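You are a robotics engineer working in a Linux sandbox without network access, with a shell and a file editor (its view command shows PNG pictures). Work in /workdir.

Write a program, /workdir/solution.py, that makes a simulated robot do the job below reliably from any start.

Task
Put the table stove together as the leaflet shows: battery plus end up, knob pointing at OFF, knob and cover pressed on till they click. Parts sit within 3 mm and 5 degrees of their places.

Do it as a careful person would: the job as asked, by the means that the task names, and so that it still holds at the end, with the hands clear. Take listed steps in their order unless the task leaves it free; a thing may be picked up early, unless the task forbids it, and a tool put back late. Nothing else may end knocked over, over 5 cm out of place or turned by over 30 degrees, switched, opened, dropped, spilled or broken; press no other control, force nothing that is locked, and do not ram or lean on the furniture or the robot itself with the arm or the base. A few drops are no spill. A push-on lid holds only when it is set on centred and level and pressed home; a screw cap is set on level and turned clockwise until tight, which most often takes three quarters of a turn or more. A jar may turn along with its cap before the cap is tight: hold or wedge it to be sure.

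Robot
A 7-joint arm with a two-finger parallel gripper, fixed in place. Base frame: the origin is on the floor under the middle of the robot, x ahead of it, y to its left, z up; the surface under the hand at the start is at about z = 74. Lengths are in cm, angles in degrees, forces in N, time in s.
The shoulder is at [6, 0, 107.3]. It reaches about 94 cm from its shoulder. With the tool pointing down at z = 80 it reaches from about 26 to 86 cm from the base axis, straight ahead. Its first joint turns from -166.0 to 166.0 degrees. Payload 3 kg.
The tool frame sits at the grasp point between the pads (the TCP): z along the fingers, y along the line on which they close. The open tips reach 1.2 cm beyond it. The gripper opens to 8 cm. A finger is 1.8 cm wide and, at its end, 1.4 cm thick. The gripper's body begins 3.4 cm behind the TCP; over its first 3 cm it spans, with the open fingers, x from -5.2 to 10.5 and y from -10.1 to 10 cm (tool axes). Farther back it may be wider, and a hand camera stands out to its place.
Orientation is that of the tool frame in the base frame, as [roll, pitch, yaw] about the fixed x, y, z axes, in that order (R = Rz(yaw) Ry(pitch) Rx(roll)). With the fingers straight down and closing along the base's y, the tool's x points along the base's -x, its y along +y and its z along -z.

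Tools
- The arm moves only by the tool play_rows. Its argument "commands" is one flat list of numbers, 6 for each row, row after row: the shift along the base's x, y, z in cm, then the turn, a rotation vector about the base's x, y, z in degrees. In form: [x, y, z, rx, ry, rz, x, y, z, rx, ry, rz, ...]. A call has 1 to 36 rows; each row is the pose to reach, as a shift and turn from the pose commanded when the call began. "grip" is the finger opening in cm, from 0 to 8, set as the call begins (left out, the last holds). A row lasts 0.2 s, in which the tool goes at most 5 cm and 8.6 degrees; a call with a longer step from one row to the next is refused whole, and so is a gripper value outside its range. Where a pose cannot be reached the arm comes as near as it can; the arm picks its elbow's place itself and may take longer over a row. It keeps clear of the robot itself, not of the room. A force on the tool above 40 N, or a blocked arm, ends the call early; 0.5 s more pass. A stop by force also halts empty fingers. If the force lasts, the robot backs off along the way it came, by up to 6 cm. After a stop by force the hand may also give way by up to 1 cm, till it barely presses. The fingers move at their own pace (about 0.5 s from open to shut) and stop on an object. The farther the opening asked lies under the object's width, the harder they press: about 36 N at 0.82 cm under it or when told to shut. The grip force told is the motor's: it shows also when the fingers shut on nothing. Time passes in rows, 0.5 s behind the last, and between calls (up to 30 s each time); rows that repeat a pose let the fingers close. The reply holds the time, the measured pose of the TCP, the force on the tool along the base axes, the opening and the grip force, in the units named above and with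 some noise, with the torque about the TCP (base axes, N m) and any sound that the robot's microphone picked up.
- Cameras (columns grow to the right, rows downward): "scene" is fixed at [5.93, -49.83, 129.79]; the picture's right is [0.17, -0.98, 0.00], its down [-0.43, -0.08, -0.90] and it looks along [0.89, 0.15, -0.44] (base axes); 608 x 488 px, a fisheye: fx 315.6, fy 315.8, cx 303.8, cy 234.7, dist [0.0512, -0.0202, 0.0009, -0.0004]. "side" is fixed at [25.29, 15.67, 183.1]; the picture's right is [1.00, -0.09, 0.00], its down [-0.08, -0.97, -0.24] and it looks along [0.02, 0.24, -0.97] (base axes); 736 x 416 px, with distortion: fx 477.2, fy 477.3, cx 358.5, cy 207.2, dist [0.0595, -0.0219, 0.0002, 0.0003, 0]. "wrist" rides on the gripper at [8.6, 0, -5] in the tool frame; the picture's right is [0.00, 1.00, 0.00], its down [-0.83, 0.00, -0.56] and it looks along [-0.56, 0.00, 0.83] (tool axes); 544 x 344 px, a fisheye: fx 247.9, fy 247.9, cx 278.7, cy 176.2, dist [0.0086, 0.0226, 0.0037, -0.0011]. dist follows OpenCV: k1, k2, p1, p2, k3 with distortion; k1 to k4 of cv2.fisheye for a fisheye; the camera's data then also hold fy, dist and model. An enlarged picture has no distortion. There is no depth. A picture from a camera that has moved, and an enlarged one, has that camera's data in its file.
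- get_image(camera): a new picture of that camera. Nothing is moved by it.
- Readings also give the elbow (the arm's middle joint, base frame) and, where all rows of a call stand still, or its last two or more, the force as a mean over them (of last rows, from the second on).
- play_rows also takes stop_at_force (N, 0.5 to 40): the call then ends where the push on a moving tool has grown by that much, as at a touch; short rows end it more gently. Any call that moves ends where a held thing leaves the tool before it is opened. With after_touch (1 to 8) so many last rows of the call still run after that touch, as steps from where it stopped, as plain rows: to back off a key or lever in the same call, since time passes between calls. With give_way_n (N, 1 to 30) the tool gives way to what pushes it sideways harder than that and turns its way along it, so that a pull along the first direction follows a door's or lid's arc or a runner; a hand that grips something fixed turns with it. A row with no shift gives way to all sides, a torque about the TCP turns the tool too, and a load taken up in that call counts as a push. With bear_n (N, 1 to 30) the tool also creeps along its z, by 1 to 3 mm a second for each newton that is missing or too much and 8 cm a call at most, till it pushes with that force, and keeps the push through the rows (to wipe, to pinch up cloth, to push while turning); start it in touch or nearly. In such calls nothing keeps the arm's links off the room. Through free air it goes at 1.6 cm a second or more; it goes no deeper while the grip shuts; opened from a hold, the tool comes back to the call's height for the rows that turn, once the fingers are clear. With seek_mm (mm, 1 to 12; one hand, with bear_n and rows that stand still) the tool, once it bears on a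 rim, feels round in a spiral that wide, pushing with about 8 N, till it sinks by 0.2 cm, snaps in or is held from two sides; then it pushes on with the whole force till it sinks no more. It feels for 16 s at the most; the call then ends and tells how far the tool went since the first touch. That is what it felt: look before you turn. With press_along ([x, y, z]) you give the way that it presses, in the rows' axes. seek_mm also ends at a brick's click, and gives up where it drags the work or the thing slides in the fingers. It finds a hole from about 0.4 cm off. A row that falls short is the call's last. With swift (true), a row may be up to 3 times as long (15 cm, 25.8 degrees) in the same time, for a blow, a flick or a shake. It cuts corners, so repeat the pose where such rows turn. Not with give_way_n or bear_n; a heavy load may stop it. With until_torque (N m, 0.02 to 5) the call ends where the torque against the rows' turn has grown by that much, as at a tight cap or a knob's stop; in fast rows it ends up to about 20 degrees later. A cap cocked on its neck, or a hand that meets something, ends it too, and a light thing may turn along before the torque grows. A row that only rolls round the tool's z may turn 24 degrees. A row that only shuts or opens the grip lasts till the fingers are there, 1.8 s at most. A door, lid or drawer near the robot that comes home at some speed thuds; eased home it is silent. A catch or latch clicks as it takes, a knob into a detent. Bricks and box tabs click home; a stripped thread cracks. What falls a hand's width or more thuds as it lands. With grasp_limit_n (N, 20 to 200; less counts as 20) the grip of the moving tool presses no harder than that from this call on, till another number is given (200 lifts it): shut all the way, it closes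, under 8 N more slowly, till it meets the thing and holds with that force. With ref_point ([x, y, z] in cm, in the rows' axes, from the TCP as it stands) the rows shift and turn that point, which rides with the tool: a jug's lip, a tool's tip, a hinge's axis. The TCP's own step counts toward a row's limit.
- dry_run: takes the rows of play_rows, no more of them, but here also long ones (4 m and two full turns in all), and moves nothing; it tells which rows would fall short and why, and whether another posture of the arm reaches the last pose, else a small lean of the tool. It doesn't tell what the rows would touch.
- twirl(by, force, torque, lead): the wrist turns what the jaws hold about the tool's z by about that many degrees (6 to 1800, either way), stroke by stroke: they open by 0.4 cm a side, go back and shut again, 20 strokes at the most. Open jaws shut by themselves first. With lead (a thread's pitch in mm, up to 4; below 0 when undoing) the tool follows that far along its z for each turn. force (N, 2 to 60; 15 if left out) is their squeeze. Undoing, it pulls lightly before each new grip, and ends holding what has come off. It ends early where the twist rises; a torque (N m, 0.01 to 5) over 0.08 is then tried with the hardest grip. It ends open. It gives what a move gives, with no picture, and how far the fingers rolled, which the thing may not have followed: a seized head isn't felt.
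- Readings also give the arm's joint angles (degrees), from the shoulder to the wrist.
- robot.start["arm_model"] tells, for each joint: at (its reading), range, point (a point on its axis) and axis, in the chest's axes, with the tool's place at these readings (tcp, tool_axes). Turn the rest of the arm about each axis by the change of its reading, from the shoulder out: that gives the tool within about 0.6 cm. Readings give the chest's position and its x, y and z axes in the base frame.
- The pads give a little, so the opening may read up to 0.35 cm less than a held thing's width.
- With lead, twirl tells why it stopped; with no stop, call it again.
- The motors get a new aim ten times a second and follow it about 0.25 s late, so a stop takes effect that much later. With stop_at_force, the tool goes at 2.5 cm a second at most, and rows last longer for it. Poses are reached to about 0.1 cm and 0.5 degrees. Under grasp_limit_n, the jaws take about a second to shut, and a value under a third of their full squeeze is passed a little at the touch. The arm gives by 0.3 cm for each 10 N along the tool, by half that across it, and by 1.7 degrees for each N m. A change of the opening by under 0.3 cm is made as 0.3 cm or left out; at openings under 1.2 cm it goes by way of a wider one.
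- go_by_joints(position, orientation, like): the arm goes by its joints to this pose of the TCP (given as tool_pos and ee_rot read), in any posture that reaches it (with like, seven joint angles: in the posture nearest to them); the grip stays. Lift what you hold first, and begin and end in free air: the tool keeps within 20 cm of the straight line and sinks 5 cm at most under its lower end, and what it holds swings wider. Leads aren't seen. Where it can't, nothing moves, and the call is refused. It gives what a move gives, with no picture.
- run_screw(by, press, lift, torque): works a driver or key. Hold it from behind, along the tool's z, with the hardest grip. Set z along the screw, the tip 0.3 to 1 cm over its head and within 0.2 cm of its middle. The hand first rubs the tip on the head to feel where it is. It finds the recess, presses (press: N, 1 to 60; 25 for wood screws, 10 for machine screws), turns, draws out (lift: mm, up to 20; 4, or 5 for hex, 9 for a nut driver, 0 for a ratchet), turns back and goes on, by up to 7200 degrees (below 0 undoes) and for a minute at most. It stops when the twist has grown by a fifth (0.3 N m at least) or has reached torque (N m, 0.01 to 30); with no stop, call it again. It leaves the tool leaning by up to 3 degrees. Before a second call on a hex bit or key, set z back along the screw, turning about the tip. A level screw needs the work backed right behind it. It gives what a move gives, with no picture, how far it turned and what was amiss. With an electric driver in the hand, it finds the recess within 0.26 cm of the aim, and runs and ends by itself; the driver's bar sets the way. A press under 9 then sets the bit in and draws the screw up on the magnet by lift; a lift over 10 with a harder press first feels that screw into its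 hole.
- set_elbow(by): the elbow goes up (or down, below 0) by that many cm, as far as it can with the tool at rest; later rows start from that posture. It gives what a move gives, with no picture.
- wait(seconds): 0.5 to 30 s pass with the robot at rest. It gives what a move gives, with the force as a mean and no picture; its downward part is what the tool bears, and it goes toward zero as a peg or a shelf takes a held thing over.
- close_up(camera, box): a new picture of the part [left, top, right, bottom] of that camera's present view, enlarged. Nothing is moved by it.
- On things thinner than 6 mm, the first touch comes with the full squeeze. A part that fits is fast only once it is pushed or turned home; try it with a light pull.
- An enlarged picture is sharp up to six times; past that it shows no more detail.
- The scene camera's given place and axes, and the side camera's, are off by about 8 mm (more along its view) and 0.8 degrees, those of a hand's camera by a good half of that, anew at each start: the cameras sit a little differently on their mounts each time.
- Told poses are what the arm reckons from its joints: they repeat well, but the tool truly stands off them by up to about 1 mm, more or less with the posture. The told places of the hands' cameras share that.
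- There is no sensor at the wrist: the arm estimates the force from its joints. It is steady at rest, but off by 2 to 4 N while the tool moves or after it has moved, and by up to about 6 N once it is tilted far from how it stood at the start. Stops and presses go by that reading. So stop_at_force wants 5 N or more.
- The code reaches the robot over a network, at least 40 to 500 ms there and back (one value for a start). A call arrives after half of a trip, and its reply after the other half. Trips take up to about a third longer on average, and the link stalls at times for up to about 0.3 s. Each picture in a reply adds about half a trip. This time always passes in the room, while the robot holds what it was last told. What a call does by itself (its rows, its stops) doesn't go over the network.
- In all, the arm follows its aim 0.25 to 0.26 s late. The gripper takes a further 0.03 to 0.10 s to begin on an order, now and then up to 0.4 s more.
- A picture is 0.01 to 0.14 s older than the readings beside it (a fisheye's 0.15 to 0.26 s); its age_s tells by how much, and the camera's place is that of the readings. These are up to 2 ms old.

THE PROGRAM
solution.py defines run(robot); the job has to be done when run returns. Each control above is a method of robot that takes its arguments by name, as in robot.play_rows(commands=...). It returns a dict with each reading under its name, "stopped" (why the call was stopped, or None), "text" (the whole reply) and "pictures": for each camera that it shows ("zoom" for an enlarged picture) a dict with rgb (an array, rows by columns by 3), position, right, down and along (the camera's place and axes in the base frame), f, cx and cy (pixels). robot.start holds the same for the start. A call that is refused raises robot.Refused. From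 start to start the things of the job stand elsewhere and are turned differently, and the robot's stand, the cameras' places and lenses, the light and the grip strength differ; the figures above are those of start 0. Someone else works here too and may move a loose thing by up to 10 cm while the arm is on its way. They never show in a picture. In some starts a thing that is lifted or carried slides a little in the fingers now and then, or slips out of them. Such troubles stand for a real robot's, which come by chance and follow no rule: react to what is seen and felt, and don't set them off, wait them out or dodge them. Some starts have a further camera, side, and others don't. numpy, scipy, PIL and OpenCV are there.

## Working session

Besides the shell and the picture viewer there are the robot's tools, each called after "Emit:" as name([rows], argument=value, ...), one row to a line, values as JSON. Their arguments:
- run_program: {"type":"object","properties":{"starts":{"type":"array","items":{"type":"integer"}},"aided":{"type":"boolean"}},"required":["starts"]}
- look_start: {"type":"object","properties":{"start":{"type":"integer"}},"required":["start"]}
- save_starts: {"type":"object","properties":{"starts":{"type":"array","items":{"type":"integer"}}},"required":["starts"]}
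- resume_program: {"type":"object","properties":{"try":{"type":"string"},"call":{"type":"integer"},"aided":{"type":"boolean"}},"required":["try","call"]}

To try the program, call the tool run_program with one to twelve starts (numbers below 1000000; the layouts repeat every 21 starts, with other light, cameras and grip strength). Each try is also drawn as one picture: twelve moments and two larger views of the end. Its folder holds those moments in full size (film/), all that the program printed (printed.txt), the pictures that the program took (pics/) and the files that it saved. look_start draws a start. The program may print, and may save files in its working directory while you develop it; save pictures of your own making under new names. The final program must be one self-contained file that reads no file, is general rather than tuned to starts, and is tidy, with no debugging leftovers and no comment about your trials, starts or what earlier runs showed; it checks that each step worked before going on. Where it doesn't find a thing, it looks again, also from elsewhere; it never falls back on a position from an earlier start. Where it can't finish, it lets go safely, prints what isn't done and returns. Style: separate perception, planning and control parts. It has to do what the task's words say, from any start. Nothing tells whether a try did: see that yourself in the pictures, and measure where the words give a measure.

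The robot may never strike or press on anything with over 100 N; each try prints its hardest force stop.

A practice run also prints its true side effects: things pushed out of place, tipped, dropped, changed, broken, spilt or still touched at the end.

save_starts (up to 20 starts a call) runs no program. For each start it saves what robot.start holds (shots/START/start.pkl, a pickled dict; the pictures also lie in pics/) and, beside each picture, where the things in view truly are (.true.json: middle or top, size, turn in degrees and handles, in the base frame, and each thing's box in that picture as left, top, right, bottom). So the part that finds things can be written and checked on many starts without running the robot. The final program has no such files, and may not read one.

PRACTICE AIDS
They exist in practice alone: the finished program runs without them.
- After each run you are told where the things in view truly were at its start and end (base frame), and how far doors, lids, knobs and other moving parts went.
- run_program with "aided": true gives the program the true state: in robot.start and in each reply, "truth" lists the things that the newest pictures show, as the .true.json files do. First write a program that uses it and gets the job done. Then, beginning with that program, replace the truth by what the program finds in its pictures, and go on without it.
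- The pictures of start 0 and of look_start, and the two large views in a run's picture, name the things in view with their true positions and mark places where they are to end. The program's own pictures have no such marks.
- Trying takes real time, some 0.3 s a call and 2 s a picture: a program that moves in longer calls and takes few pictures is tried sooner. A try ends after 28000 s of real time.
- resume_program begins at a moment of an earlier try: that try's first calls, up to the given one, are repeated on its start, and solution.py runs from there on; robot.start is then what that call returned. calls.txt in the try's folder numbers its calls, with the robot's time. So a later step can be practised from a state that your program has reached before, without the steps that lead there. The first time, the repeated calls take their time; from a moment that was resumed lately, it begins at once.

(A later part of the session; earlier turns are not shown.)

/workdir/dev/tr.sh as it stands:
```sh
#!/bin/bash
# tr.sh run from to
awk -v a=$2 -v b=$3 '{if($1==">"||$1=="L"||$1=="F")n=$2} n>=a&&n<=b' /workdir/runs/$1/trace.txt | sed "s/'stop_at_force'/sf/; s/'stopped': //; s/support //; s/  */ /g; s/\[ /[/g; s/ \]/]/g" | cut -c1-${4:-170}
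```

```bash
cd /workdir/dev; cat t_find.py; cat x_debug.py; cat data.py; ./tr.sh 037_start59 0 700 160 | head -150
```

```text
from data import *
# re-runs recorded searches: run:n ...
for a in sys.argv[1:]:
    run,ns=a.split(':'); L=[l for l in looks(run) if l['fn']=='find_part']; o=run
    for l in L:
        if ns!='*' and str(l['n']) not in ns.split(','): continue
        V=lviews(l); W=World(Table(*l['table']),lscreens(l)); t0=time.process_time(); F=find_part(V,SHAPES[l['name']],l['places'],l['guesses'],W)
        t=F[0][1]; R=[]
        for v in V[:2]:
            im=overlay(Sighting(v,t,W.things),t.pose,2,.6); u=(v.pixels(t.middle)*2).astype(int); h=int(t.shape.reach*1.3*2*v.scale(t.middle)); R.append(cv2.resize(cv2.getRectSubPix(im,(2*h,2*h),tuple(map(float,u))),(330,330),interpolation=cv2.INTER_AREA))
        cv2.imwrite(f"/workdir/tmp/fp/{l['n']}.png",np.vstack(R))
        tr=[t for t in l['truth'] if t['name'].endswith(l['name'])]
        def ok(p):
            th=Thing(SHAPES[l['name']],p); return any(norm(th.middle-t['centre'])<.45 and abs(lean_of(p)-t['tilt'])<7 for t in tr)
        bad=[w for w,t in F if not any(norm(t.middle-x['centre'])<1.5 for x in tr)]
        o+=f" | {l['n']} {l['found'][0][0]:.2f}{'' if ok(l['found'][0][1]) else '!'}>{F[0][0]:.2f}{'' if ok(F[0][1].pose) else '!'}/{max(bad,default=0):.2f} {time.process_time()-t0:.0f}s"
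    print(o,flush=True)


# ---- development only ----
import sys as _sys, time as _time, os as _os, pickle as _pickle
np.set_printoptions(precision=2, suppress=True, linewidth=200)
_log = open('trace.txt', 'w', buffering=1); _N = [0, 0]; _print = print
def print(*a): _print(*a, file=_log); (str(a[0]).startswith((' ', 'Trying')) or _print(*a))
class _Rob:
    def __init__(s, r): s.r = r; s.start = dict(r.start, pictures=r.get_image(camera='wrist')['pictures']) if _RESUME else r.start; s.Refused = r.Refused; s.truth = []
    def __getattr__(s, n):
        def f(**k):
            _save()
            r = getattr(s.r, n)(**k); _N[0] += 1
            if r.get('truth'): s.truth = r['truth']
            if n in ('play_rows', 'set_elbow', 'go_by_joints') or (n == 'wait' and any('sound' in x or 'heard' in x for x in r)):
                o = {a: b for a, b in k.items() if a != 'commands'}
                ex = {a: b for a, b in r.items() if a not in ('t', 'tool_pos', 'ee_rot', 'force', 'wrist_torque', 'gripper_width', 'grip_force', 'joint angles', 'elbow', 'chest position', 'chest axes', 'text', 'pictures', 'truth') and b and 'mean' not in a and 'joints allow' not in a and 'stopped in' not in a}
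                if 'stopped' in ex: ex['stopped'] = ex['stopped'].replace('the force on the tool changed by as much as was asked', 'FORCE').replace("the commanded pose now lies on the row's line, as far along as the tool got", 'LINE').replace('stopped in ', '')
                print(f" > {_N[0]} t={r['t']:.0f} n={len(k.get('commands', [])) // 6}", o or '', np.array(r['tool_pos']), 'F', np.round(r['force'], 1), 'w', r['gripper_width'], r['grip_force'], ex or '', *(('J', np.round(r['joint angles']).astype(int)) if abs(r['joint angles'][2]) > 25 else ()))
            return r
        return f
def _overlay(views, thing, screens):
    _os.makedirs('ov', exist_ok=True)
    for k, s in enumerate(sightings_of(views, thing, screens)):
        im = (255 * (s.view.bytes[..., ::-1] / 255) ** .7).astype(np.uint8).copy(); s.match(thing.pose, 3)
        for u, o in zip(s.outline(thing.pose)[0], s.agrees(thing.pose)): cv2.circle(im, tuple(np.round(u * 8).astype(int).tolist()), 8, (0, 255, 0) if o else (0, 0, 255), -1, cv2.LINE_AA, 3)
        cv2.imwrite(f'ov/{_N[0]:03d}_{k}.jpg', im)
def _truth(thing):
    tr = [t for t in _R[0].truth if t['name'].endswith(thing.shape.name)]
    mid = apply(thing.pose, (3.5, 1.3, -1.5)) if thing.shape is STOVE else thing.middle
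    return mid, (min(tr, key=lambda t: norm(mid - t['centre'])) if tr else None)
def _pack(views): return [dict(png=cv2.imencode('.png', v.bytes)[1], f=v.focal, cx=v.centre[0] + .5, cy=v.centre[1] + .5, tool=v.tool, opening=v.opening, mount=inverse(v.tool) @ v.pose) for v in views[:4]]
_find_part = find_part
def find_part(views, shape, places, guesses, world):
    t = _time.process_time(); F = _find_part(views, shape, places, guesses, world)
    print(f'  F {_N[0]} {shape.name} {_time.process_time() - t:.0f}s', *[f'{w:.2f} {t.middle.round(1)} {lean_of(t.pose):.0f};' for w, t in F[:4]], F and _truth(F[0][1])[1])
    if F: _overlay(views, F[0][1], world.things)
    with open('looks.pkl', 'ab') as f: _pickle.dump(dict(n=_N[0], fn='find_part', name=shape.name, places=places, guesses=guesses, truth=_R[0].truth, table=(world.table.pose, world.table.half), found=[(w, t.pose) for w, t in F], screens=[(s.shape.name, s.pose) for s in world.things], views=_pack(views)), f)
    return F
def _spy(fn, only=None):
    def g(views, thing, screens, *a, **k):
        if _N[1] or _sys._getframe(1).f_code.co_name in ('hunt', 'settle'): return fn(views, thing, screens, *a, **k)
        _N[1] = 1; p = thing.pose; r = fn(views, thing, screens, *a, **k); _N[1] = 0; T = views[0].tool; who = _sys._getframe(1).f_code.co_name
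        if who == 'check_surroundings' and r > .3 or who == 'on_seats' and fn.__name__ == 'track': return r
        mid, tr = _truth(thing)
        print(f"  L {_N[0]} {who} {thing.shape.name} {r:.2f}", (thing.pose - p)[:3, 3] @ T[:3, :3], (turn_between(p, thing.pose) @ T[:3, :3]).round(1), *(('err', mid - tr['centre'], 'yaw', tr['yaw'], 'tilt', tr['tilt'], round(lean_of(thing.pose), 1)) if tr else ()))
        _overlay(views[:2], thing, screens)
        with open('looks.pkl', 'ab') as f: _pickle.dump(dict(n=_N[0], fn=fn.__name__, name=thing.shape.name, before=p, after=thing.pose, args=a, r=r, truth=tr, screens=[(s.shape.name, s.pose) for s in screens],
            who=who, views=_pack(views)), f)
        return r
    return g
track = _spy(track); fit = _spy(fit); _R = []; _run = run
def _timed(cls, name):
    fn = getattr(cls, name)
    def g(*a, **k):
        t = _time.process_time(); r = fn(*a, **k); t = _time.process_time() - t
        if name == 'grasp' and r:
            T = r[1] @ r[0].tool; print(f"  G {a[1].shape.name} cost {r[0].cost:.1f} w {r[0].width} open {r[2]:.1f} roll {a[0].kinematics.roll(T):.0f} pitch {np.degrees(np.arcsin(-T[2,0])):.0f} ({t:.1f}s)")
        elif t > 3: print(f'  T {name} {t:.1f}s')
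        return r
    setattr(cls, name, g)
_timed(Planner, 'grasp'); _timed(Planner, 'way'); _timed(Scout, 'survey')
_J = []; _RESUME = None; _DROPS = {}
def _save():
    if not _J or not _J[0].world.table or len(_J[0].world.things) < 16: return
    j = _J[0]; w = j.world; ix = w.things.index
    with open('states.pkl', 'ab') as f: _pickle.dump(dict(n=_N[0], mount=j.scout.camera.mount, cam=(j.scout.camera.focal, j.scout.camera.centre, j.scout.camera.size), table=(w.table.pose, w.table.half), things=[(t.shape.name, t.pose) for t in w.things], doubtful=[ix(t) for t in w.doubtful], held=w.held and ix(w.held),
        fitted={STEPS.index(s): ix(p) for s, p in j.fitted.items()}, pressed=[ix(p) for p in j.pressed], measured=[ix(p) for p in j.scout.measured], aim=j.arm.aim, opening=j.arm.opening), f)
_travel = Scout.travel; _dropped = set(); _rng = []
def travel(s, goal):
    part, arm = s.world.held, s.arm
    if part and part.shape in _DROPS and part not in _dropped:
        _dropped.add(part); _rng or _rng.append(np.random.default_rng(int(abs(s.camera.mount[0, 3]) * 1e6))); rng = _rng[0]
        if rng.random() < _DROPS[part.shape]:
            way = s.planner.route(arm.aim, goal, arm.opening); at = way[rng.integers(len(way))]
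            at = raised(at @ frame(turn=(rng.uniform(-15, 15), rng.uniform(-25, 45), 0)), rng.uniform(0, 3)); s.planner.wary = False
            with suppress(Setback): _travel(s, at)
            print('  DROP', part.shape.name); s.world.held = None; arm.set_fingers(8); s.world.held = part; arm.set_fingers(0)
    _travel(s, goal)
Scout.travel = travel
_assemble = Job.assemble
def assemble(j):
    _J.append(j)
    if _RESUME:
        with open(f'/workdir/runs/{_RESUME[0]}/states.pkl', 'rb') as f:
            while (s := _pickle.load(f))['n'] != _RESUME[1]: pass
        names = {x.name: x for x in [STOVE, STAND, LEAFLET, *TIPS]}; w = j.world; _N[0] = s['n']
        w.table = Table(*s['table']); T = w.things = [Thing(names[n], p) for n, p in s['things']]; w.doubtful = [T[i] for i in s['doubtful']]; w.held = s['held'] and T[s['held']]
        j.fitted = {STEPS[a]: T[b] for a, b in s['fitted'].items()}; j.pressed = {T[i] for i in s['pressed']}; j.scout.measured = {T[i] for i in s['measured']}; j.arm.aim = s['aim']; j.scout.camera.mount = s['mount']
        j.scout.survey = lambda: None; c = j.complete; j.complete = lambda step, part: step in j.fitted or c(step, part)
        for step in STEPS:
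            if step not in j.fitted and (not c(step, next(t for t in w.without(*j.fitted.values()) if t.shape is step.shape)) or step is STEPS[-1]): j.review()
            if len(j.fitted) >= len(s['fitted']) + _RESUME[2]: break
    else: _assemble(j)
Job.assemble = assemble
def _verdict():
    j = _J[0]; r = _R[0]
    if not r.truth: return
    st = j.world.get(STOVE); j.scout.mind_posture(); j.scout.stand_at(j.planner.kinematics.azimuth(st.middle), 40); j.scout.camera.take(j.scout.camera.whole)
    t = next(t for t in r.truth if t['name'] == 'table stove'); bad = []; worst = 0
    P = shifted(st.pose, (t['centre'] - apply(st.pose, (3.5, 1.3, -1.5))))
    for step in STEPS:
        mid, tr = _truth(Thing(step.shape, P @ step.seat))
        if not tr: bad.append(step.shape.name + '?'); continue
        d = norm(mid - tr['centre']); a = max(tr['tilt'], 0 if is_round(step.shape) else abs((bearing((P @ step.seat)[:3, 0]) - tr['yaw'] + 45) % 90 - 45))
        if d > .24 or a > 2.5: bad.append(f'{step.shape.name} {d:.2f} {a:.0f}')
    print('VERDICT', bad or 'ok')
def run(robot):
    _R.append(_Rob(robot))
    if _RESUME: _R[0].start = {**_pickle.load(open('/workdir/runs/010_start0/start.pkl', 'rb')), **_R[0].start}
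    t = _time.time(); _run(_R[0]); _verdict(); print(f'real {_time.time() - t:.0f}s cpu {_time.process_time():.0f}s')
from util import *
import os,time
for f in sorted(glob.glob('/workdir/dev/src/*.py')): exec(compile(open(f).read(),f,'exec'))
M0=frame((8.6,0,-5)); M0[:3,:3]=Rotation.from_matrix([[0,-.8268,-.5625],[1,0,0],[0,-.5625,.8268]]).as_matrix()
RUNS=['010_start0']+[f'011_start{s}' for s in range(22,32)]+[f'012_start{s}' for s in range(32,42)]
def toolof(e):
    T=np.eye(4); T[:3,:3]=Rotation.from_euler('xyz',e['ee_rot'],degrees=True).as_matrix(); T[:3,3]=e['tool_pos']; return T
def viewof(e,M=M0): return View(pic(e),toolof(e),e['gripper_width'],M)
class Data:
    def __init__(s,i):
        s.run=RUNS[i]; s.L=[e for e in load(s.run) if 'pic' in e]; s.T=pickle.load(open(f'/workdir/runs/{s.run}/truth.pkl','rb')); s.t={t['name']:t for t in s.T}
        s.start=pickle.load(open(f'/workdir/runs/{s.run}/start.pkl','rb'))
        f=f'/workdir/tmp/mount{i}.npy'; s.M=np.load(f) if os.path.exists(f) else M0
    def views(s,*tags,M=None): return [viewof(e,s.M if M is None else M) for e in s.L if e['tag'] in tags]
    def pose(s,name):
        t=s.t[name]; p=frame((*t['centre'][:2],t['foot_top_z'][0]),Z*t['yaw'])
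        if name=='table stove': p=p@frame((-3.5,-1.3,5))
        if name=='parts stand': p=p@frame(turn=-90*Z)
        if name=='stove knob': p=p@frame(turn=90*Z)
        return p
def overlay(s,pose,scale=1,gamma=.65,im=None):
    if im is None:
        im=(255*(s.view.bytes[...,::-1]/255)**gamma).astype(np.uint8); im=cv2.resize(im,None,fx=scale,fy=scale,interpolation=cv2.INTER_CUBIC)
    if not len(s.points): return im
    s.match(pose,3); ok=s.agrees(pose)
    for u,o in zip(s.outline(pose)[0],ok): cv2.circle(im,tuple(np.round(((u+.5)*scale-.5)*8).astype(int).tolist()),6,(0,255,0) if o else (0,0,255),-1,cv2.LINE_AA,3)
    return im
KINDS={'igniter':IGNITER,'flame probe':PROBE,'burner head':HEAD,'drip pan':PAN,'flame ring':RING,'centre cap':CAP,'battery':BATTERY,'battery cover':COVER,'stove knob':KNOB,'parts stand':STAND,'table stove':STOVE,'leaflet':LEAFLET}
SHAPES={s.name:s for s in list(KINDS.values())+[FIN]}
def looks(run):
    L=[]
    with open(sorted(glob.glob(f'/workdir/runs/{run}*/looks.pkl'),key=len)[0],'rb') as f:
        while True:
            try: L.append(pickle.load(f))
            except EOFError: break
    return L
def lviews(l,M=None): return [View(dict(rgb=cv2.imdecode(v['png'],1),f=v['f'],cx=v['cx'],cy=v['cy']),v['tool'],v['opening'],v['mount'] if M is None else M) for v in l['views']]
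def lscreens(l): return [Thing(SHAPES[n],p) for n,p in l['screens']]
def state(run,n):
    with open(sorted(glob.glob(f'/workdir/runs/{run}*/states.pkl'),key=len)[0],'rb') as f:
        while (s:=pickle.load(f))['n']<n: pass
    W=World(Table(*s['table']),[Thing(SHAPES[a],p) for a,p in s['things']]); W.doubtful=[W.things[i] for i in s['doubtful']]; W.held=s['held'] and W.things[s['held']]
    return W,Planner(Kinematics(pickle.load(open('/workdir/runs/010_start0/start.pkl','rb'))),W),s
def fallen(run,n):
    l=[l for l in looks(run) if l['fn']=='find_part' and l['n']<=n][-1]; W,P,s=state(run,l['n']-1)
    if not W.doubtful: W,P,s=state(run,l['n']-7)
    part=next(t for t in W.doubtful if t.shape.name==l['name']); part.pose=l['found'][0][1]; W.doubtful=[]
    return W,P,part,next(st for i,st in enumerate(STEPS) if i not in s['fitted'])
 > 1 t=4 n=15 [22.33 32.1 111.96] F [-0.8 -0.6 0.1] w 7.99 0.1 
 L 3 find_stove stove 0.78 [-0.36 -0.14 0.7] [-0.1 0. -0.4] err [0.52 0.95 -0.71] yaw -45.0 tilt 0 0.1
 > 4 t=12 n=22 [41.92 -1.16 112.01] F [-1.7 0.8 -0.6] w 7.99 0.1 J [38 -43 -33 144 -23 75 21]
 > 9 t=18 n=10 [40.18 11.22 111.99] F [-0.6 -0.2 -0.2] w 7.99 0.0 J [51 -40 -27 145 -18 74 17]
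 > 14 t=24 n=10 [34.28 22.21 112.] F [-0.5 -0.6 0.4] w 7.99 0.0 
 > 19 t=29 n=10 [24.96 30.54 112.] F [0.4 0.6 -0.6] w 7.99 0.0 
 > 24 t=35 n=10 [13.42 35.24 112.01] F [0.2 -0.7 -0.7] w 7.99 0.1 
 > 29 t=41 n=10 [0.89 35.61 111.97] F [0.8 -0.7 -0.8] w 7.99 0.1 
 L 33 survey stove 0.79 [-0.01 -0.02 -0.01] [-0. -0. 0.] err [0.07 0.17 0.02] yaw -45.0 tilt 0 0.0
 T survey 44.5s
 > 34 t=79 n=22 [38.47 38.32 91.54] F [-0.4 -1. -0.6] w 7.99 0.0 
 > 35 t=84 n=17 [71.33 40.71 91.54] F [-0.8 -0.3 0.2] w 7.99 0.1 
 > 38 t=90 n=12 [78.65 34.72 88.24] F [-0.4 0.6 1.3] w 7.99 0.1 
 F 40 igniter 9s 0.19 [68.2 40.7 76.3] 0; 0.17 [68.2 40.6 76.3] 5; 0.17 [76.3 48.4 74.6] 90; 0.16 [76.2 48.4 74.6] 91; {'name': 'igniter', 'centre': [56.7, 10.5
 > 41 t=104 n=10 [84.99 21.83 88.19] F [-0.8 1.1 -0.4] w 7.99 0.0 
 > 44 t=110 n=12 [82.06 30.88 91.56] F [0.6 0.2 -1.3] w 7.99 0.0 
 F 46 igniter 8s 0.10 [94.1 50.4 75.] 100; 0.10 [94.3 51.1 74.8] 76; 0.08 [98.6 45.8 75.1] 105; 0.08 [99.7 45.9 75.8] 107; {'name': 'igniter', 'centre': [56.7, 
 > 47 t=125 n=19 [56.4 55.56 91.54] F [-0.5 0.6 -0.3] w 7.99 0.0 
 > 50 t=130 n=13 [42.04 60.5 92.37] F [-0.3 -0.1 -0.8] w 7.99 0.1 J [102 41 -45 103 11 33 52]
 F 52 igniter 4s 0.13 [51.2 59.5 74.6] 90; 0.13 [51.3 59.4 74.7] 95; 0.12 [51.3 59.4 74.7] 97; 0.12 [51.3 59.4 74.7] 95; {'name': 'igniter', 'centre': [56.7, 10
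 > 53 t=138 n=0 {'by': 30} [42.04 60.52 92.32] F [-0.3 1.4 -1.8] w 7.99 0.0 {'out of reach, approached as far as the arm can': 'row 1'}
 > 54 t=143 n=18 [59.94 33.17 94.92] F [-0.9 1.4 -0.4] w 7.99 0.1 
 > 57 t=150 n=22 [65.93 32.34 94.89] F [-0.5 0.5 -0.5] w 7.99 0.0 
 F 59 igniter 10s 0.33 [68.9 29. 76.3] 0; 0.30 [68.8 29. 76.3] 3; 0.30 [68.8 29. 76.4] 4; 0.26 [68.8 28.9 76.3] 7; {'name': 'igniter', 'centre': [56.7, 10.5, 76
 > 60 t=166 n=14 [69.01 30.35 85.21] F [-0.8 -0.7 0.3] w 7.99 0.0 
 > 63 t=173 n=21 [70.62 29.27 85.23] F [0.3 -0.5 0.9] w 7.99 0.2 
 F 65 igniter 4s 0.15 [68.7 29.2 76.5] 1; 0.15 [68.7 29.2 76.5] 1; 0.14 [68.7 29.2 76.4] 1; 0.14 [68.7 29.2 76.5] 1; {'name': 'igniter', 'centre': [56.7, 10.5, 
 > 66 t=184 n=22 [67.4 37.3 85.28] F [-1.1 -0.4 0.5] w 7.99 0.1 
 > 67 t=187 n=9 [66.52 39.67 85.2] F [1. -0.7 0.] w 7.99 0.1 
 > 72 t=195 n=15 [68.08 38.94 85.2] F [-0.3 0.7 -1.2] w 7.99 0.0 
 F 74 igniter 3s 0.13 [65.7 43.4 75.] 92; 0.13 [66.1 42.7 74.6] 90; 0.13 [65.9 42.9 75.2] 82; 0.12 [66. 42.7 74.9] 98; {'name': 'igniter', 'centre': [56.7, 10.5
 > 75 t=204 n=16 [75.47 17.59 94.36] F [0. 0.6 0.1] w 7.99 0.0 
 > 80 t=211 n=11 [65.75 12.1 88.45] F [-0.6 1.4 0.9] w 7.99 0.1 
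 F 82 igniter 6s 0.35 [68.7 29.1 76.2] 12; 0.33 [68.7 29. 76.2] 11; 0.23 [68.7 29.5 76.1] 24; 0.19 [68.8 28.9 76.6] 2; {'name': 'igniter', 'centre': [56.7, 10.5
 > 83 t=222 n=12 [69.67 30.07 85.22] F [1.1 0.1 -0.3] w 7.99 0.1 
 > 86 t=230 n=22 [70.42 29.5 85.2] F [0.4 0.6 0.3] w 7.99 0.1 
 > 87 t=232 n=6 [70.5 29.42 85.23] F [0. -0.5 -1.] w 7.99 0.1 
 F 91 igniter 3s 0.15 [68.9 29.2 76.6] 2; 0.14 [68.8 29.1 76.3] 3; 0.13 [68.9 29.2 76.3] 1; 0.13 [68.7 29.2 76.5] 1; {'name': 'igniter', 'centre': [56.7, 10.5, 
 > 92 t=245 n=22 [51.91 42.65 85.3] F [-0.3 -0.4 -0.4] w 7.99 0.1 
 > 93 t=248 n=11 [46.6 46.47 95.37] F [-0.5 0. -0.3] w 7.99 0.1 
 > 96 t=254 n=18 [45.8 51.51 95.34] F [-1.4 -0.3 0.7] w 7.99 0.1 
 F 98 igniter 10s 0.16 [53.5 36.9 74.6] 90; 0.15 [53.6 36.7 74.8] 92; 0.15 [53.6 36.7 74.8] 93; 0.15 [53.5 36.9 74.8] 104; {'name': 'igniter', 'centre': [56.7, 
 > 99 t=270 n=15 [39.51 73.78 91.54] F [-0.5 -0.2 -0.9] w 7.99 0.0 
 > 104 t=276 n=8 [38.19 67.96 88.24] F [0.5 0.9 -1.4] w 7.99 0.1 
 F 106 igniter 5s 0.15 [42. 67.6 74.6] 90; 0.13 [46.2 64.9 74.6] 90; 0.12 [41.8 71.4 76.3] 0; 0.12 [41.8 71.4 76.3] 2; {'name': 'igniter', 'centre': [56.7, 10.5
 > 107 t=289 n=22 [67.45 24.73 88.2] F [-0.9 0.5 -0.9] w 7.99 0.0 
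 > 108 t=292 n=12 [78.61 8.2 91.56] F [-0.5 -0.2 -0.7] w 7.99 0.1 
 > 111 t=298 n=16 [82.78 17.93 91.58] F [-1.6 0. -0.9] w 7.99 0.0 
 F 113 igniter 5s 0.07 [93.3 2.4 75.7] 77; 0.07 [101.8 12.1 74.6] 90; 0.06 [101.8 12.1 74.6] 91; 0.06 [101.8 12.1 74.7] 92; {'name': 'igniter', 'centre': [56.7,
 > 114 t=310 n=21 [45.5 19.49 95.48] F [-0.2 0.5 -0.2] w 7.99 0.0 
 > 119 t=319 n=19 [50.15 17.49 95.52] F [-1.1 0.8 -0.5] w 7.99 0.0 
 F 123 igniter 11s 0.28 [56.7 10.5 76.4] 6; 0.26 [56.9 10.4 76.5] 9; 0.21 [56.8 10.6 76.3] 10; 0.20 [56.7 10.6 76.4] 5; {'name': 'igniter', 'centre': [56.7, 10.
 > 124 t=338 n=21 [57.99 10.77 85.16] F [0.1 0.1 -1.2] w 7.99 0.1 
 > 127 t=345 n=18 [56.72 11.81 85.22] F [-0.2 -1.5 -0.6] w 7.99 0.0 
 F 129 igniter 4s 0.38 [56.9 10.4 76.3] 1; 0.38 [56.9 10.4 76.3] 1; 0.38 [56.9 10.4 76.3] 1; 0.38 [56.9 10.4 76.3] 1; {'name': 'igniter', 'centre': [56.7, 10.5,
 > 130 t=356 n=22 [56.8 9.96 85.1] F [-1.8 1.8 -0.5] w 7.99 0.1 J [38 22 -29 128 26 44 25]
 > 131 t=359 n=12 [56.79 9.22 85.08] F [-0.8 -0.3 0.2] w 7.99 0.1 J [45 20 -35 133 40 35 66]
 > 134 t=366 n=22 [53.53 8.38 84.14] F [0.4 -0.4 0.4] w 7.99 0.0 J [-32 19 38 153 0 -10 -30]
 > 135 t=368 n=3 [53.53 8.39 84.12] F [0. -0.1 0.2] w 7.99 0.0 J [-33 20 38 153 0 -10 -29]
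 F 137 igniter 6s 0.12 [56.9 10.4 76.3] 6; 0.12 [56.8 10.3 76.3] 4; 0.12 [56.8 10.3 76.3] 2; 0.12 [56.8 10.3 76.3] 8; {'name': 'igniter', 'centre': [56.7, 10.5,
 > 138 t=379 n=0 {'by': 30} [53.55 8.42 84.14] F [-0.2 0.4 -0.2] w 7.99 0.0 {'out of reach, approached as far as the arm can': 'row 1'} J [-33 20 38 153 -3 -11 
 > 139 t=384 n=22 [35.46 55.41 85.29] F [-0.1 -1.5 -1.5] w 7.99 0.1 
 > 140 t=387 n=7 [33.64 59.89 94.2] F [-0.1 -1.4 -1.] w 7.99 0.1 J [44 35 26 89 -16 69 9]
 > 143 t=393 n=18 [31.51 64.54 94.2] F [-0.2 -0.4 -0.3] w 7.99 0.0 
 F 145 igniter 9s 0.13 [42. 68.9 74.9] 91; 0.12 [41.3 71.4 76.2] 16; 0.11 [41.6 71.4 76.2] 13; 0.11 [41.6 71.3 76.2] 0; {'name': 'igniter', 'centre': [56.7, 10.
 > 146 t=409 n=22 [54.02 17.68 94.21] F [-1.1 1.3 0.1] w 7.99 0.1 
 > 147 t=412 n=8 [59.31 6.6 94.33] F [0.1 -0.4 -0.9] w 7.99 0.0 
 > 150 t=418 n=18 [63.07 3.15 94.28] F [0.9 -0.6 0.1] w 7.99 0.1 
 F 154 igniter 7s 0.38 [56.9 10.4 76.2] 0; 0.28 [56.9 10.4 76.4] 2; 0.27 [56.9 10.4 76.4] 1; 0.23 [56.8 10.7 76.3] 2; {'name': 'igniter', 'centre': [56.7, 10.5,
 > 155 t=434 n=20 [58.19 10.75 85.16] F [1.1 0.4 -0.3] w 7.99 0.0 
 > 158 t=441 n=21 [56.9 9.36 85.06] F [-0.2 0.4 -1.5] w 7.99 0.0 
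 F 160 igniter 3s 0.38 [56.7 10.4 76.4] 1; 0.37 [56.7 10.4 76.5] 1; 0.37 [56.7 10.4 76.5] 1; 0.37 [56.7 10.4 76.5] 1; {'name': 'igniter', 'centre': [56.7, 10.5,
 > 161 t=452 n=22 [56.56 10.85 85.13] F [0.1 0.2 -0.9] w 7.99 0.1 
 > 162 t=456 n=15 [56.31 11.74 85.16] F [-0.6 -0.3 -1.] w 7.99 0.1 
 > 165 t=462 n=17 [53.45 8.42 84.26] F [0.6 0.6 -0.1] w 7.99 0.0 J [-35 23 52 145 67 -10 -89]
 F 167 igniter 5s 0.13 [56.8 10.4 76.4] 1; 0.13 [56.8 10.4 76.4] 1; 0.12 [56.8 10.4 76.4] 1; 0.12 [56.8 10.4 76.4] 1; {'name': 'igniter', 'centre': [56.7, 10.5,
 > 168 t=471 n=0 {'by': 30} [53.48 8.45 84.22] F [-0.4 1. 0.] w 7.99 0.0 {'out of reach, approached as far as the arm can': 'row 1'} J [-22 20 40 141 89 -5 -107
 > 169 t=476 n=21 [32.48 32.47 98.19] F [0.1 -0.1 -0.5] w 7.99 0.1 
 > 172 t=483 n=19 [31.52 37.45 98.15] F [-0.8 -1. 0.2] w 7.99 0.1 
 F 176 igniter 12s 0.15 [47.5 42.6 80.] 51; 0.14 [33.6 48.1 81.2] 81; 0.13 [39. 22.6 78.6] 160; 0.13 [39.4 22.4 78.2] 141; {'name': 'igniter', 'centre': [56.7, 
 > 177 t=504 n=22 [64.49 2.48 94.06] F [-1.8 1.4 0.] w 7.99 0.1 
 > 178 t=506 n=7 [71.14 -4.51 94.11] F [-0.4 0. 0.4] w 7.99 0.0 
 > 181 t=512 n=18 [74.15 -8.54 94.13] F [0.5 2.2 -0.6] w 7.99 0.1 
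 F 183 igniter 4s 0.07 [84.3 -7. 74.6] 90; 0.07 [84.1 -7.2 74.9] 77; 0.07 [84.4 -6.9 75.] 74; 0.06 [82.8 -8.5 74.6] 90; {'name': 'igniter', 'centre': [56.7, 10.
 > 184 t=524 n=22 [51.98 35.74 88.17] F [0.1 0.4 -0.1] w 7.99 0.0 
 > 185 t=529 n=22 [30.75 77.8 88.18] F [-2.2 1.7 -1.1] w 7.99 0.0 
 > 188 t=534 n=12 [22.84 83.96 88.18] F [-0.2 0.5 0.8] w 7.99 0.0 
 F 190 igniter 8s 0.12 [38.9 106.8 74.7] 80; 0.12 [47.7 99.3 74.6] 90; 0.12 [42.9 104. 74.6] 90; 0.10 [47.9 99.2 74.6] 90; {'name': 'igniter', 'centre': [56.7, 
 > 191 t=549 n=21 [20.07 45.6 95.57] F [0.1 -2.1 -0.3] w 7.99 0.1 
 > 194 t=556 n=19 [17.24 49.8 95.6] F [-0.7 -1.1 -0.2] w 7.99 0.0 
 F 202 igniter 12s 0.12 [32.2 54.3 75.5] 111; 0.11 [30.1 54.1 78.1] 46; 0.11 [15.6 54.5 74.6] 90; 0.11 [32.2 54.3 75.4] 59; {'name': 'igniter', 'centre': [56.7,
 > 203 t=581 n=22 [22.67 73.31 94.07] F [-0.4 -0.7 -0.9] w 7.99 0.1 
 > 204 t=583 n=4 [22.97 74.42 94.07] F [0.4 -0.4 0.8] w 7.99 0.0 
 > 209 t=592 n=22 [17.32 76.59 94.08] F [-1. 0.2 0.1] w 7.99 0.1 
 F 211 igniter 8s 0.14 [24.6 64.2 74.9] 73; 0.13 [24.7 64.2 74.9] 73; 0.13 [24.7 64.2 74.7] 82; 0.13 [24.7 64.2 74.7] 80; {'name': 'igniter', 'centre': [56.7, 1
 > 212 t=606 n=15 [6.63 59.96 94.06] F [0.6 -0.4 -1.1] w 7.99 0.0 
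 > 215 t=613 n=22 [2.83 64.64 94.1] F [-0.5 -0.2 -0.8] w 7.99 0.1 
 F 217 igniter 10s 0.16 [16.1 54.2 74.7] 82; 0.15 [16. 54.2 74.8] 77; 0.15 [15.9 54. 74.9] 73; 0.14 [16. 54.1 74.7] 82; {'name': 'igniter', 'centre': [56.7, 10.
 > 218 t=630 n=22 [13.91 78.48 91.53] F [-1.5 -0.1 -0.9] w 7.99 0.1 
 > 219 t=633 n=7 [16.05 81.09 91.46] F [-0.8 1. -0.4] w 7.99 0.0 
 > 224 t=642 n=22 [-3.6 82.57 88.22] F [0.2 0.3 0.4] w 7.99 0.0 
 > 225 t=643 n=1 [-3.61 82.57 88.24] F [0. 0.3 0.5] w 7.99 0.0 
 F 227 igniter 8s 0.09 [-5. 87.2 74.6] 89; 0.08 [-5.1 87.1 74.6] 93; 0.08 [-5. 87.2 74.6] 90; 0.08 [-5. 87.2 74.6] 87; {'name': 'igniter', 'centre': [56.7, 10.5
 > 228 t=657 n=17 [-4.03 71.38 94.08] F [-0.2 -0.5 0.1] w 7.99 0.0 
 > 231 t=665 n=22 [-1.57 77.79 94.1] F [0. 0.9 -0.8] w 7.99 0.1 
 > 232 t=666 n=3 [-1.56 77.78 94.1] F [0. 1.4 -0.4] w 7.99 0.0 
 F 234 igniter 9s 0.07 [-0.2 71. 76.5] 170; 0.07 [-0.3 70.6 74.6] 90; 0.07 [-0.3 70.6 74.6] 86; 0.06 [2.4 69.6 75.7] 138; {'name': 'igniter', 'centre': [56.7, 1
Not finished: the igniter is nowhere to be seen. Not fitted: igniter, flame probe, burner head, drip pan, flame ring, centre cap, fin, support fin, support fin,
 > 235 t=679 n=4 [-1.56 77.77 97.97] F [-0.5 -0.5 -1.6] w 7.99 0.1 J [82 49 25 62 -30 69 -109]
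 > 236 t=684 n=22 [24.15 41.51 110.33] F [-0.2 1.5 -1.1] w 7.99 0.1 
 > 237 t=688 n=14 [31.85 30.66 111.96] F [0.1 0.2 -0.7] w 7.99 0.0 
VERDICT ['igniter 39.19 0', 'flame probe 32.97 0', 'burner head 26.69 0', 'drip pan 21.89 0', 'flame ring 45.07 0', 'centre cap 27.77 0', 'fin 20.29 45', 'suppo
real 713s cpu 236s
```

```bash
cd /workdir/dev; cat src/90*.py src/55*.py
```

```text
# ======================================================================================
# The job
# ======================================================================================

ATTEMPTS = 14
TOUCH, PUSH = 7, 26
SURELY_SEATED, SEATED = (0.2, 3.2), (0.27, 4.2)


class Job:
    def __init__(self, robot):
        self.world = World()
        self.arm = Arm(robot, self.world)
        self.planner = Planner(Kinematics(robot.start), self.world)
        self.scout = Scout(self.arm, Camera(robot, self.arm), self.planner, self.world)
        self.fitted = {}
        self.pressed = set()

    def grip(self):
        """How the held part is held."""
        return Grip(inverse(self.world.held.pose) @ self.arm.tool, self.arm.opening + 0.1, 0)

    def reach_for(self, part, grip, opening):
        """Brings the open fingers round a part, looking at it from above and again from there."""
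        arm, scout = self.arm, self.scout

        def goal(height):
            tool = part.pose @ grip.approach
            return shifted(tool, way_out(tool) * height)

        self.planner.shunned.append(goal(0))
        scout.travel(goal(HOVER))
        arm.set_fingers(opening)
        scout.check_surroundings(part)
        scout.look_at(part)
        spare = 0.16 * grip.shallow
        arm.close_in(goal(HOVER), goal(spare))
        scout.look_at(part)
        if not is_near(arm.tool, goal(spare), 0.2, 3):
            arm.close_in(goal(spare))
        if grip.shallow and arm.lower(0.7, 5, 0.06):
            arm.ease(0.05)

    def drag(self, part):
        """Draws a part that the open fingers cannot get round to where there is more room."""
        arm = self.arm
        try:
            start, end = self.planner.dragging(part)
            self.scout.travel(raised(start, HOVER))
            self.scout.check_surroundings(part)
            self.scout.look_at(part)
            arm.set_fingers(0)
            self.planner.shunned.append(start)
            arm.close_in(raised(start, HOVER), raised(start, 0.4))
            arm.lower(0.9, 5, 0.06)
            pressing = raised(arm.aim, -0.2)
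            arm.follow([pressing, shifted(pressing, (end - start)[:3, 3])], 0.4, 2, stop_at_force=20)
            arm.withdraw(HOVER)
        finally:
            self.world.doubt(part)

    def pick(self, part, grip, pose, opening):
        arm, part.pose = self.arm, pose
        try:
            self.reach_for(part, grip, opening)
            arm.set_fingers(0)
            if arm.opening < 0.06 or abs(arm.opening + 0.1 - grip.width) > 0.45:
                arm.set_fingers(opening)
                raise Setback(f"the fingers missed the {part.shape.name}")
        except Setback:
            if not self.world.doubtful:
                self.world.doubt(part)
            raise
        self.planner.shunned.pop()
        part.pose = part.pose @ grip.approach @ inverse(grip.tool)
        part.pose = shifted(part.pose, arm.tool[:3, 1] * (inverse(part.pose @ grip.tool) @ arm.tool)[1, 3])
        self.world.held = part
        self.pressed.discard(part)
        arm.go([raised(arm.aim, 1.8)], 0.5)

    def release(self, opening):
        self.world.held = None
        self.arm.ease()
        self.arm.set_fingers(opening)
        self.arm.withdraw(HOVER)

    def set_down(self, goal, opening):
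        """Lowers the held part onto the table and lets go of it."""
        arm, part = self.arm, self.world.held
        self.scout.travel(raised(goal, HOVER))
        self.scout.check_surroundings(part)
        arm.lower((arm.aim - goal)[2, 3] + 0.1, 5, 0.2)
        self.release(opening)

    def unload(self):
        """Sets the held part down on a free place, however it hangs in the fingers."""
        self.set_down(self.planner.unloading(self.world.held, self.arm.aim), spread_for(self.arm.opening, 1.0))

    def sink(self, gap, landing):
        """Lowers the held part into its seat, which gap() tells the way to; tells whether it got well in."""
        arm, step = self.arm, landing.step
        end, enough = landing.short or -0.7, landing.short + (0.45 if step.clicks else 0.22)
        touched = arm.lower(gap() - end, TOUCH, max(0.13, step.depth / 20))
        if touched and gap() > enough:
            touched = arm.lower(gap() - end, TOUCH + 3)
        if touched and gap() > max(step.depth - 0.25, enough):
            arm.feel_in()
        for force, entered in ((13, -1), (16, -1), (21, 0.4), (PUSH, 0.4)):
            if touched and enough < gap() < step.depth - entered:
                touched = arm.lower(gap() - end, force)
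        return gap() < max(step.depth - 0.4, 0.25) and (touched or landing.short > 0)

    def insert(self, part, landing):
        """Brings the held part over a seat, lines it up by sight and lowers it home."""
        arm, scout, step = self.arm, self.scout, landing.step
        base = self.world.get(step.base)
        seat = inverse(base.pose) @ landing.pose

        def goal(height):
            return raised(base.pose @ seat @ self.grip().tool, height)

        def gap():
            return (part.pose - base.pose @ seat)[2, 3]

        scout.travel(goal(step.depth + 1.8))
        for _ in range(2):
            scout.look_at_seat(step)
            if not scout.look_in_hand() or not is_near(arm.tool, goal(gap()), 1.5, 8):
                raise Setback(f"the {part.shape.name} has shifted in the fingers")
            arm.close_in(goal(gap()), goal(step.depth + 0.45))
        arm.sounds = ""
        if not self.sink(gap, landing):
            self.planner.shunned.append(goal(landing.short))
            raise Setback(f"the {part.shape.name} did not find its seat")
        if step.clicks:
            arm.lower(1.3, PUSH, 0.06)
            if "snap" in arm.sounds or "click" in arm.sounds:
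                self.pressed.add(part)
        self.release(landing.opening)
        part.pose = base.pose @ seat

    def put(self, part, step):
        """Takes the held part to its seat, or elsewhere if it has to be gripped anew."""
        landing = self.scout.look_in_hand() and self.planner.landing(part, self.grip(), step)
        if not landing:
            self.unload()
        elif landing.step:
            self.insert(part, landing)
        else:
            self.set_down(landing.pose @ self.grip().tool, landing.opening)
        if not landing or landing.step is not step:
            self.world.doubt(part)

    def press(self, part, step):
        """Presses a part home with the shut fingers; tells whether it went all the way down."""
        arm, stove = self.arm, self.world.get(STOVE)
        height = max((part.pose - self.planner.seat(step))[2, 3], 0) + 0.6
        top = apply(self.planner.seat(step), Z * part.shape.hull[:, 2].max())
        goal = inverse(stove.pose) @ self.planner.touching(part, [top])
        self.scout.travel(raised(stove.pose @ goal, HOVER))
        self.scout.look_at_seat(step)
        arm.set_fingers(0)
        arm.close_in(raised(stove.pose @ goal, HOVER), raised(stove.pose @ goal, height))
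        touched = arm.lower(height + 0.5, TOUCH) and arm.lower(height + 0.7, PUSH, 0.06)
        home = touched and abs((arm.tool - stove.pose @ goal)[2, 3]) < 0.3
        arm.withdraw(HOVER)
        arm.set_fingers(8)
        return home

    def within(self, limits, part, step):
        return np.less(offset_from(part, self.planner.seat(step)), limits).all()

    def sits(self, part, step, smooth):
        """Checks that a part is on its seat, and presses it home if it is of that kind.

        One look is enough only for a steady part that went in smoothly.
        """
        if self.within(SEATED, part, step) and part not in self.scout.measured:
            glance = smooth and not step.topples and self.scout.look_on_seat(part)
            if not (glance and self.within(SURELY_SEATED, part, step)):
                self.scout.find_again(part)
        miss = (part.pose - self.planner.seat(step))[:3, 3]
        centred = norm(miss[:2]) < 0.4 and self.within((step.depth, 8), part, step)
        proud = miss[2] > 0.14 and part not in self.pressed
        if step.pressed and centred and (proud or not self.is_home(part, step)):
            if self.press(part, step):
                self.pressed.add(part)
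            self.scout.find_again(part)
        return self.is_home(part, step)

    def is_home(self, part, step):
        return self.within(SEATED, part, step) and (part in self.pressed or not step.clicks)

    def complete(self, step, part):
        """Works on one step till its part is seen to sit on its seat; tells whether that went smoothly."""
        self.planner.forget_setbacks()
        smooth = True
        for _ in range(ATTEMPTS):
            try:
                self.scout.clear_doubts()
                if not self.world.held:
                    if self.sits(part, step, smooth):
                        self.fitted[step] = part
                        return smooth
                    grasp = self.planner.grasp(part, step)
                    if not grasp:
                        self.drag(part)
                        raise Setback(f"the {part.shape.name} had to be drawn into the open")
                    self.pick(part, *grasp)
                self.scout.measured.discard(part)
                self.put(part, step)
            except Setback as setback:
                print(f"Trying again: {setback}.")
                smooth = False
                with suppress(Setback):
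                    self.arm.withdraw(np.clip(TABLE + 20 - self.arm.aim[2, 3], 0, 4))
        raise Impasse(f"the {part.shape.name} could not be fitted")

    def review(self):
        """Looks again at the fitted parts that a knock can topple, and sets them right if need be."""
        standing = {step: part for step, part in self.fitted.items() if step.topples}
        seen = self.scout.look_over(list(standing.values())) if standing else []
        for step, part in standing.items():
            if not (part in seen and self.within(SURELY_SEATED, part, step)):
                self.world.doubt(self.fitted.pop(step))
                self.complete(step, part)

    def assemble(self):
        self.scout.survey()
        for step in STEPS:
            spare = self.world.without(*self.fitted.values())
            smooth = self.complete(step, next(thing for thing in spare if thing.shape is step.shape))
            if not smooth or step is STEPS[-1]:
                self.review()

    def leave(self):
        """Lets go of what is held and takes the hand up and away."""
        try:
            if self.world.held:
                self.unload()
        except Setback:
            self.arm.lower(self.arm.aim[2, 3] - TABLE - 2, 5, 0.3)
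            self.release(8)
        self.arm.rise_to(TABLE + 24)


def run(robot):
    job = Job(robot)
    try:
        job.assemble()
        print("The stove is put together.")
    except (Setback, Impasse, robot.Refused) as reason:
        missing = ", ".join(step.shape.name for step in STEPS if step not in job.fitted)
        print(f"Not finished: {reason}. Not fitted: {missing}.")
    job.leave()
# ======================================================================================
# Planning, part 2: the leaflet's steps and the ways to hold each part
# ======================================================================================


@dataclass(eq=False)
class Step:
    """A part and its seat in the frame of a base; it enters the seat depth above its end."""

    shape: Shape
    seat: np.ndarray
    depth: float
    pressed: bool = False
    clicks: bool = False
    topples: bool = False
    base: Shape = STOVE


STEPS = [
    Step(IGNITER, raised(frame(SPARK_SOCKET), 0.4), 1.4),
    Step(PROBE, raised(frame(PROBE_SOCKET), 0.4), 1.4),
    Step(HEAD, frame(Z * 0.4), 1.6),
    Step(PAN, frame(), 0.4),
    Step(RING, frame(Z * 3.8), 1.2),
    Step(CAP, frame(Z * 3.8), 1.2, pressed=True),
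    *(Step(FIN, pose, 1.58, topples=True) for pose in SLOTS),
    Step(BATTERY, raised(frame(WELL), -3.8), 5.2, pressed=True),
    Step(COVER, frame(WELL), 1.4, pressed=True, clicks=True),
    Step(KNOB, raised(frame(STEM, Z * 90), 0.2), 1.1, pressed=True, clicks=True),
]

# All seats that a part can stand on, for instance to be gripped anew.
SEATS = STEPS + [Step(FIN, pose, 1.4, base=STAND) for pose in HOLDERS]
SEATS += [replace(step, seat=step.seat @ frame(turn=Z * 180)) for step in SEATS if step.shape is FIN]


def spread_for(width, play):
    """The opening that leaves play at each side of a part."""
    return float(np.clip(width + 2 * play, 1.5, 8))


@dataclass(eq=False)
class Grip:
    """The tool's pose in the frame of a part, the part's width there, and what speaks against it.

    For a shallow grip the fingertips go on down till they touch what the part lies on.
    A hand that comes askew, by a motion given in its own frame, turns the part as it closes.
    """

    tool: np.ndarray
    width: float
    cost: float
    shallow: bool = False
    skew: np.ndarray = field(default_factory=frame)

    @property
    def approach(self):
        return self.tool @ self.skew

    def opening(self, play):
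        return spread_for(self.width, play + norm(turn_between(self.tool, self.approach)) / 45)


def grips(tips, width, cost=0.0, at=(0, 0), headings=(0,)):
    """Grips from above at several pitches, with the fingertips reaching down to the height tips."""
    found = []
    for pitch in range(-40, 31, 10):
        height = tips + 1.2 * np.cos(np.radians(pitch)) + 0.9 * abs(np.sin(np.radians(pitch)))
        found += [Grip(tool_pose((*at, height), heading, pitch), width, cost + abs(pitch) / 25)
                  for heading in headings]
    return found


GRIPS = {
    IGNITER: grips(1.75, 1.2) + grips(3.85, 0.24, 4),
    PROBE: grips(1.75, 1.2) + grips(3.8, 0.6, 4),
    HEAD: grips(1.9, 5.4) + grips(3.55, 2.8, 2),
    PAN: grips(0.8, 0.3, 0, (7.29, 0), (90, -90)) + grips(1.15, 0.3, 1, (7.29, 0), (90, -90)),
    RING: grips(0.25, 5.8),
    CAP: grips(1.42, 2.4),
    FIN: grips(5.55, 6.6, 0, (2.1, 0), (90, -90)) + grips(5.0, 0.5, 8, (0.3, 0), (0, 180)),
    BATTERY: grips(4.6, 3.3),
    COVER: grips(0.9, 5.0),
    KNOB: grips(0.25, 4.0, headings=range(0, 360, 15)),
}

# Where a fallen part can be pinched: a point, the closing line (None: any diameter), width and cost.
PINCHES = {
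    IGNITER: [(Z * 2.4, None, 1.2, 0), (Z * 2.9, None, 1.2, 0.3), (Z * 2.25, Z, 4.5, 4)],
    PROBE: [(Z * 2.4, None, 1.2, 0), (Z * 2.9, None, 1.2, 0.3), (Z * 2.4, Z, 4.8, 4)],
    HEAD: [(Z * 2.75, None, 5.4, 0), (Z * 4.1, None, 2.8, 2), (Z * 0.7, None, 2.15, 2), (Z * 2.3, Z, 4.6, 4)],
    PAN: [],
    RING: [(Z * 0.55, None, 5.8, 0)],
    CAP: [(Z * 1.65, None, 2.4, 0), (Z * 0.5, None, 1.05, 2), (Z * 1.18, Z, 2.35, 4)],
    FIN: [((0, 0, 4.4), X, 2.4, 0), ((2.1, 0, 6.65), X, 6.6, 1.5), ((0, 0, 2.5), X, 2.4, 1), ((0, 0, 0.9), X, 2.4, 2),
          ((3, 0, 6.7), Z, 1.4, 3), ((4.5, 0, 6.8), Z, 1.05, 4), ((0.3, 0, 3.7), Z, 7.4, 3),
          ((0, 0, 6.5), Y, 0.5, 4), ((4.3, 0, 6.9), Y, 0.5, 4), ((0, 0, 3.5), Y, 0.5, 4), ((0, 0, 0.9), Y, 0.5, 4)],
    BATTERY: [(Z * 4.0, None, 3.3, 0), (Z * 5.0, None, 3.3, 0.5), (Z * 2.5, None, 3.3, 0), (Z * 1.2, None, 3.3, 0.5),
              (Z * 3.07, Z, 6.15, 4)],
    COVER: [(Z * 1.8, None, 5.0, 0)],
    KNOB: [(Z * 0.65, None, 4.0, 0), (Z * 1.8, X, 4.0, 0.5), (Z * 2.1, Y, 0.94, 2)],
}
PAD = lattice(np.linspace(-0.9, 0.9, 37), [0], np.linspace(-0.6, 1.2, 37))
SPINS = [frame(turn=Z * angle) for angle in range(0, 360, 15)]
PITCHED = np.array([tool_pose((0, 0, 0), 0, pitch) for pitch in range(-180, 180)])


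def equivalents(shape, pose):
    """The poses in which a part looks as it does in this one."""
    return np.array([pose @ spin for spin in SPINS] if is_round(shape) else [pose])


def way_out(tool):
    """The steepest direction in which open fingers can leave a part."""
    return unit(Z - tool[..., :3, 1] * tool[..., 2:3, 1])


def grips_for(part):
    """The usual grips, and for a part that is not upright those that suit the way it lies."""
    found = list(GRIPS[part.shape])
    if not is_round(part.shape) and lean_of(part.pose) <= 12:
        slants = np.degrees([np.arcsin((part.pose @ grip.tool)[2, 1]) for grip in found])
        found = [replace(grip, skew=frame(turn=X * slant)) for grip, slant in zip(found, slants)]
    for point, line, width, cost in PINCHES[part.shape] if lean_of(part.pose) > 12 else ():
        line = unit(np.cross(part.pose[:3, 2] + X * 1e-6, Z)) if line is None else part.pose[:3, :3] @ line
        up = unit(Z - line * line[2])
        for side, pitch, depth in lattice((1, -1), range(-60, 46, 5), (1.2, 0.8, 0.48, 0)) if up[2] > 0.7 else ():
            tool = np.eye(4)
            tool[:3, :3] = np.column_stack([np.cross(up, line * side), line * side, -up])
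            tool = tool @ frame(turn=-Y * pitch)
            pad = apply(tool, PAD)
            spot = pad[abs(pad @ up - (pad @ up).min() - depth) < 0.06].mean(0)
            tool = inverse(part.pose) @ shifted(tool, apply(part.pose, point) - spot)
            found.append(Grip(tool, width, cost + 0.4 / max(depth, 0.16) + (pitch / 45) ** 2, depth == 0))
    return found


def askew_grips(part):
    """Grips for a tight place: at a slant for a part that stands, with a twist for one that lies."""
    if lean_of(part.pose) <= 12:
        return [replace(grip, tool=frame(turn=Z * spin) @ grip.tool, skew=frame(turn=X * slant),
                        cost=grip.cost + abs(slant) / 10)
                for grip in GRIPS[part.shape] if is_round(part.shape) and grip.cost < 2
                for spin, slant in lattice((0, 5, 10), span(20, 10))]
    found = []
    for grip in grips_for(part):
        up = (part.pose @ grip.tool)[2, :3]
        found += [replace(grip, skew=frame(Z, up * twist) @ frame(-Z), cost=grip.cost + abs(twist) / 8)
                  for twist in (-36, -24, -12, 12, 24, 36) if grip.width < 3.5 and up[2] < -0.85]
    return found


def tumbles(shape, poses):
    """How a part tumbles when it is let go on the table in each of a full circle of poses, a degree apart.

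    Returns for each the lean at which it is likely to come to rest, and how far its weight sinks.
    """
    heights = (poses[:, 2, :3] @ (WEIGHTS[shape] - shape.hull).T).max(1)
    rests = heights <= np.minimum(np.roll(heights, 1), np.roll(heights, -1))
    around = (np.arange(360)[:, None] + np.arange(-180, 180)) % 360
    level = heights[around[:, 178:183]].max(1, keepdims=True)
    valleys = np.cumsum(heights[around] > level, axis=1)
    reached = rests[around] & (valleys == valleys[:, 180:181])
    leans = (lean_of(poses)[around] * reached).max(1)
    return leans[around[:, 176:185]].mean(1), heights - np.where(reached, heights[around], level).min(1)


def offset_from(part, seat):
    """How far a part's foot or middle is from where it would be on its seat, and how far it is turned."""
    pose = inverse(seat) @ part.pose
    distance = max(norm(apply(pose, point) - point) for point in (np.zeros(3), part.shape.middle))
    return distance, lean_of(pose) if is_round(part.shape) else norm(turn_between(np.eye(4), pose))
```

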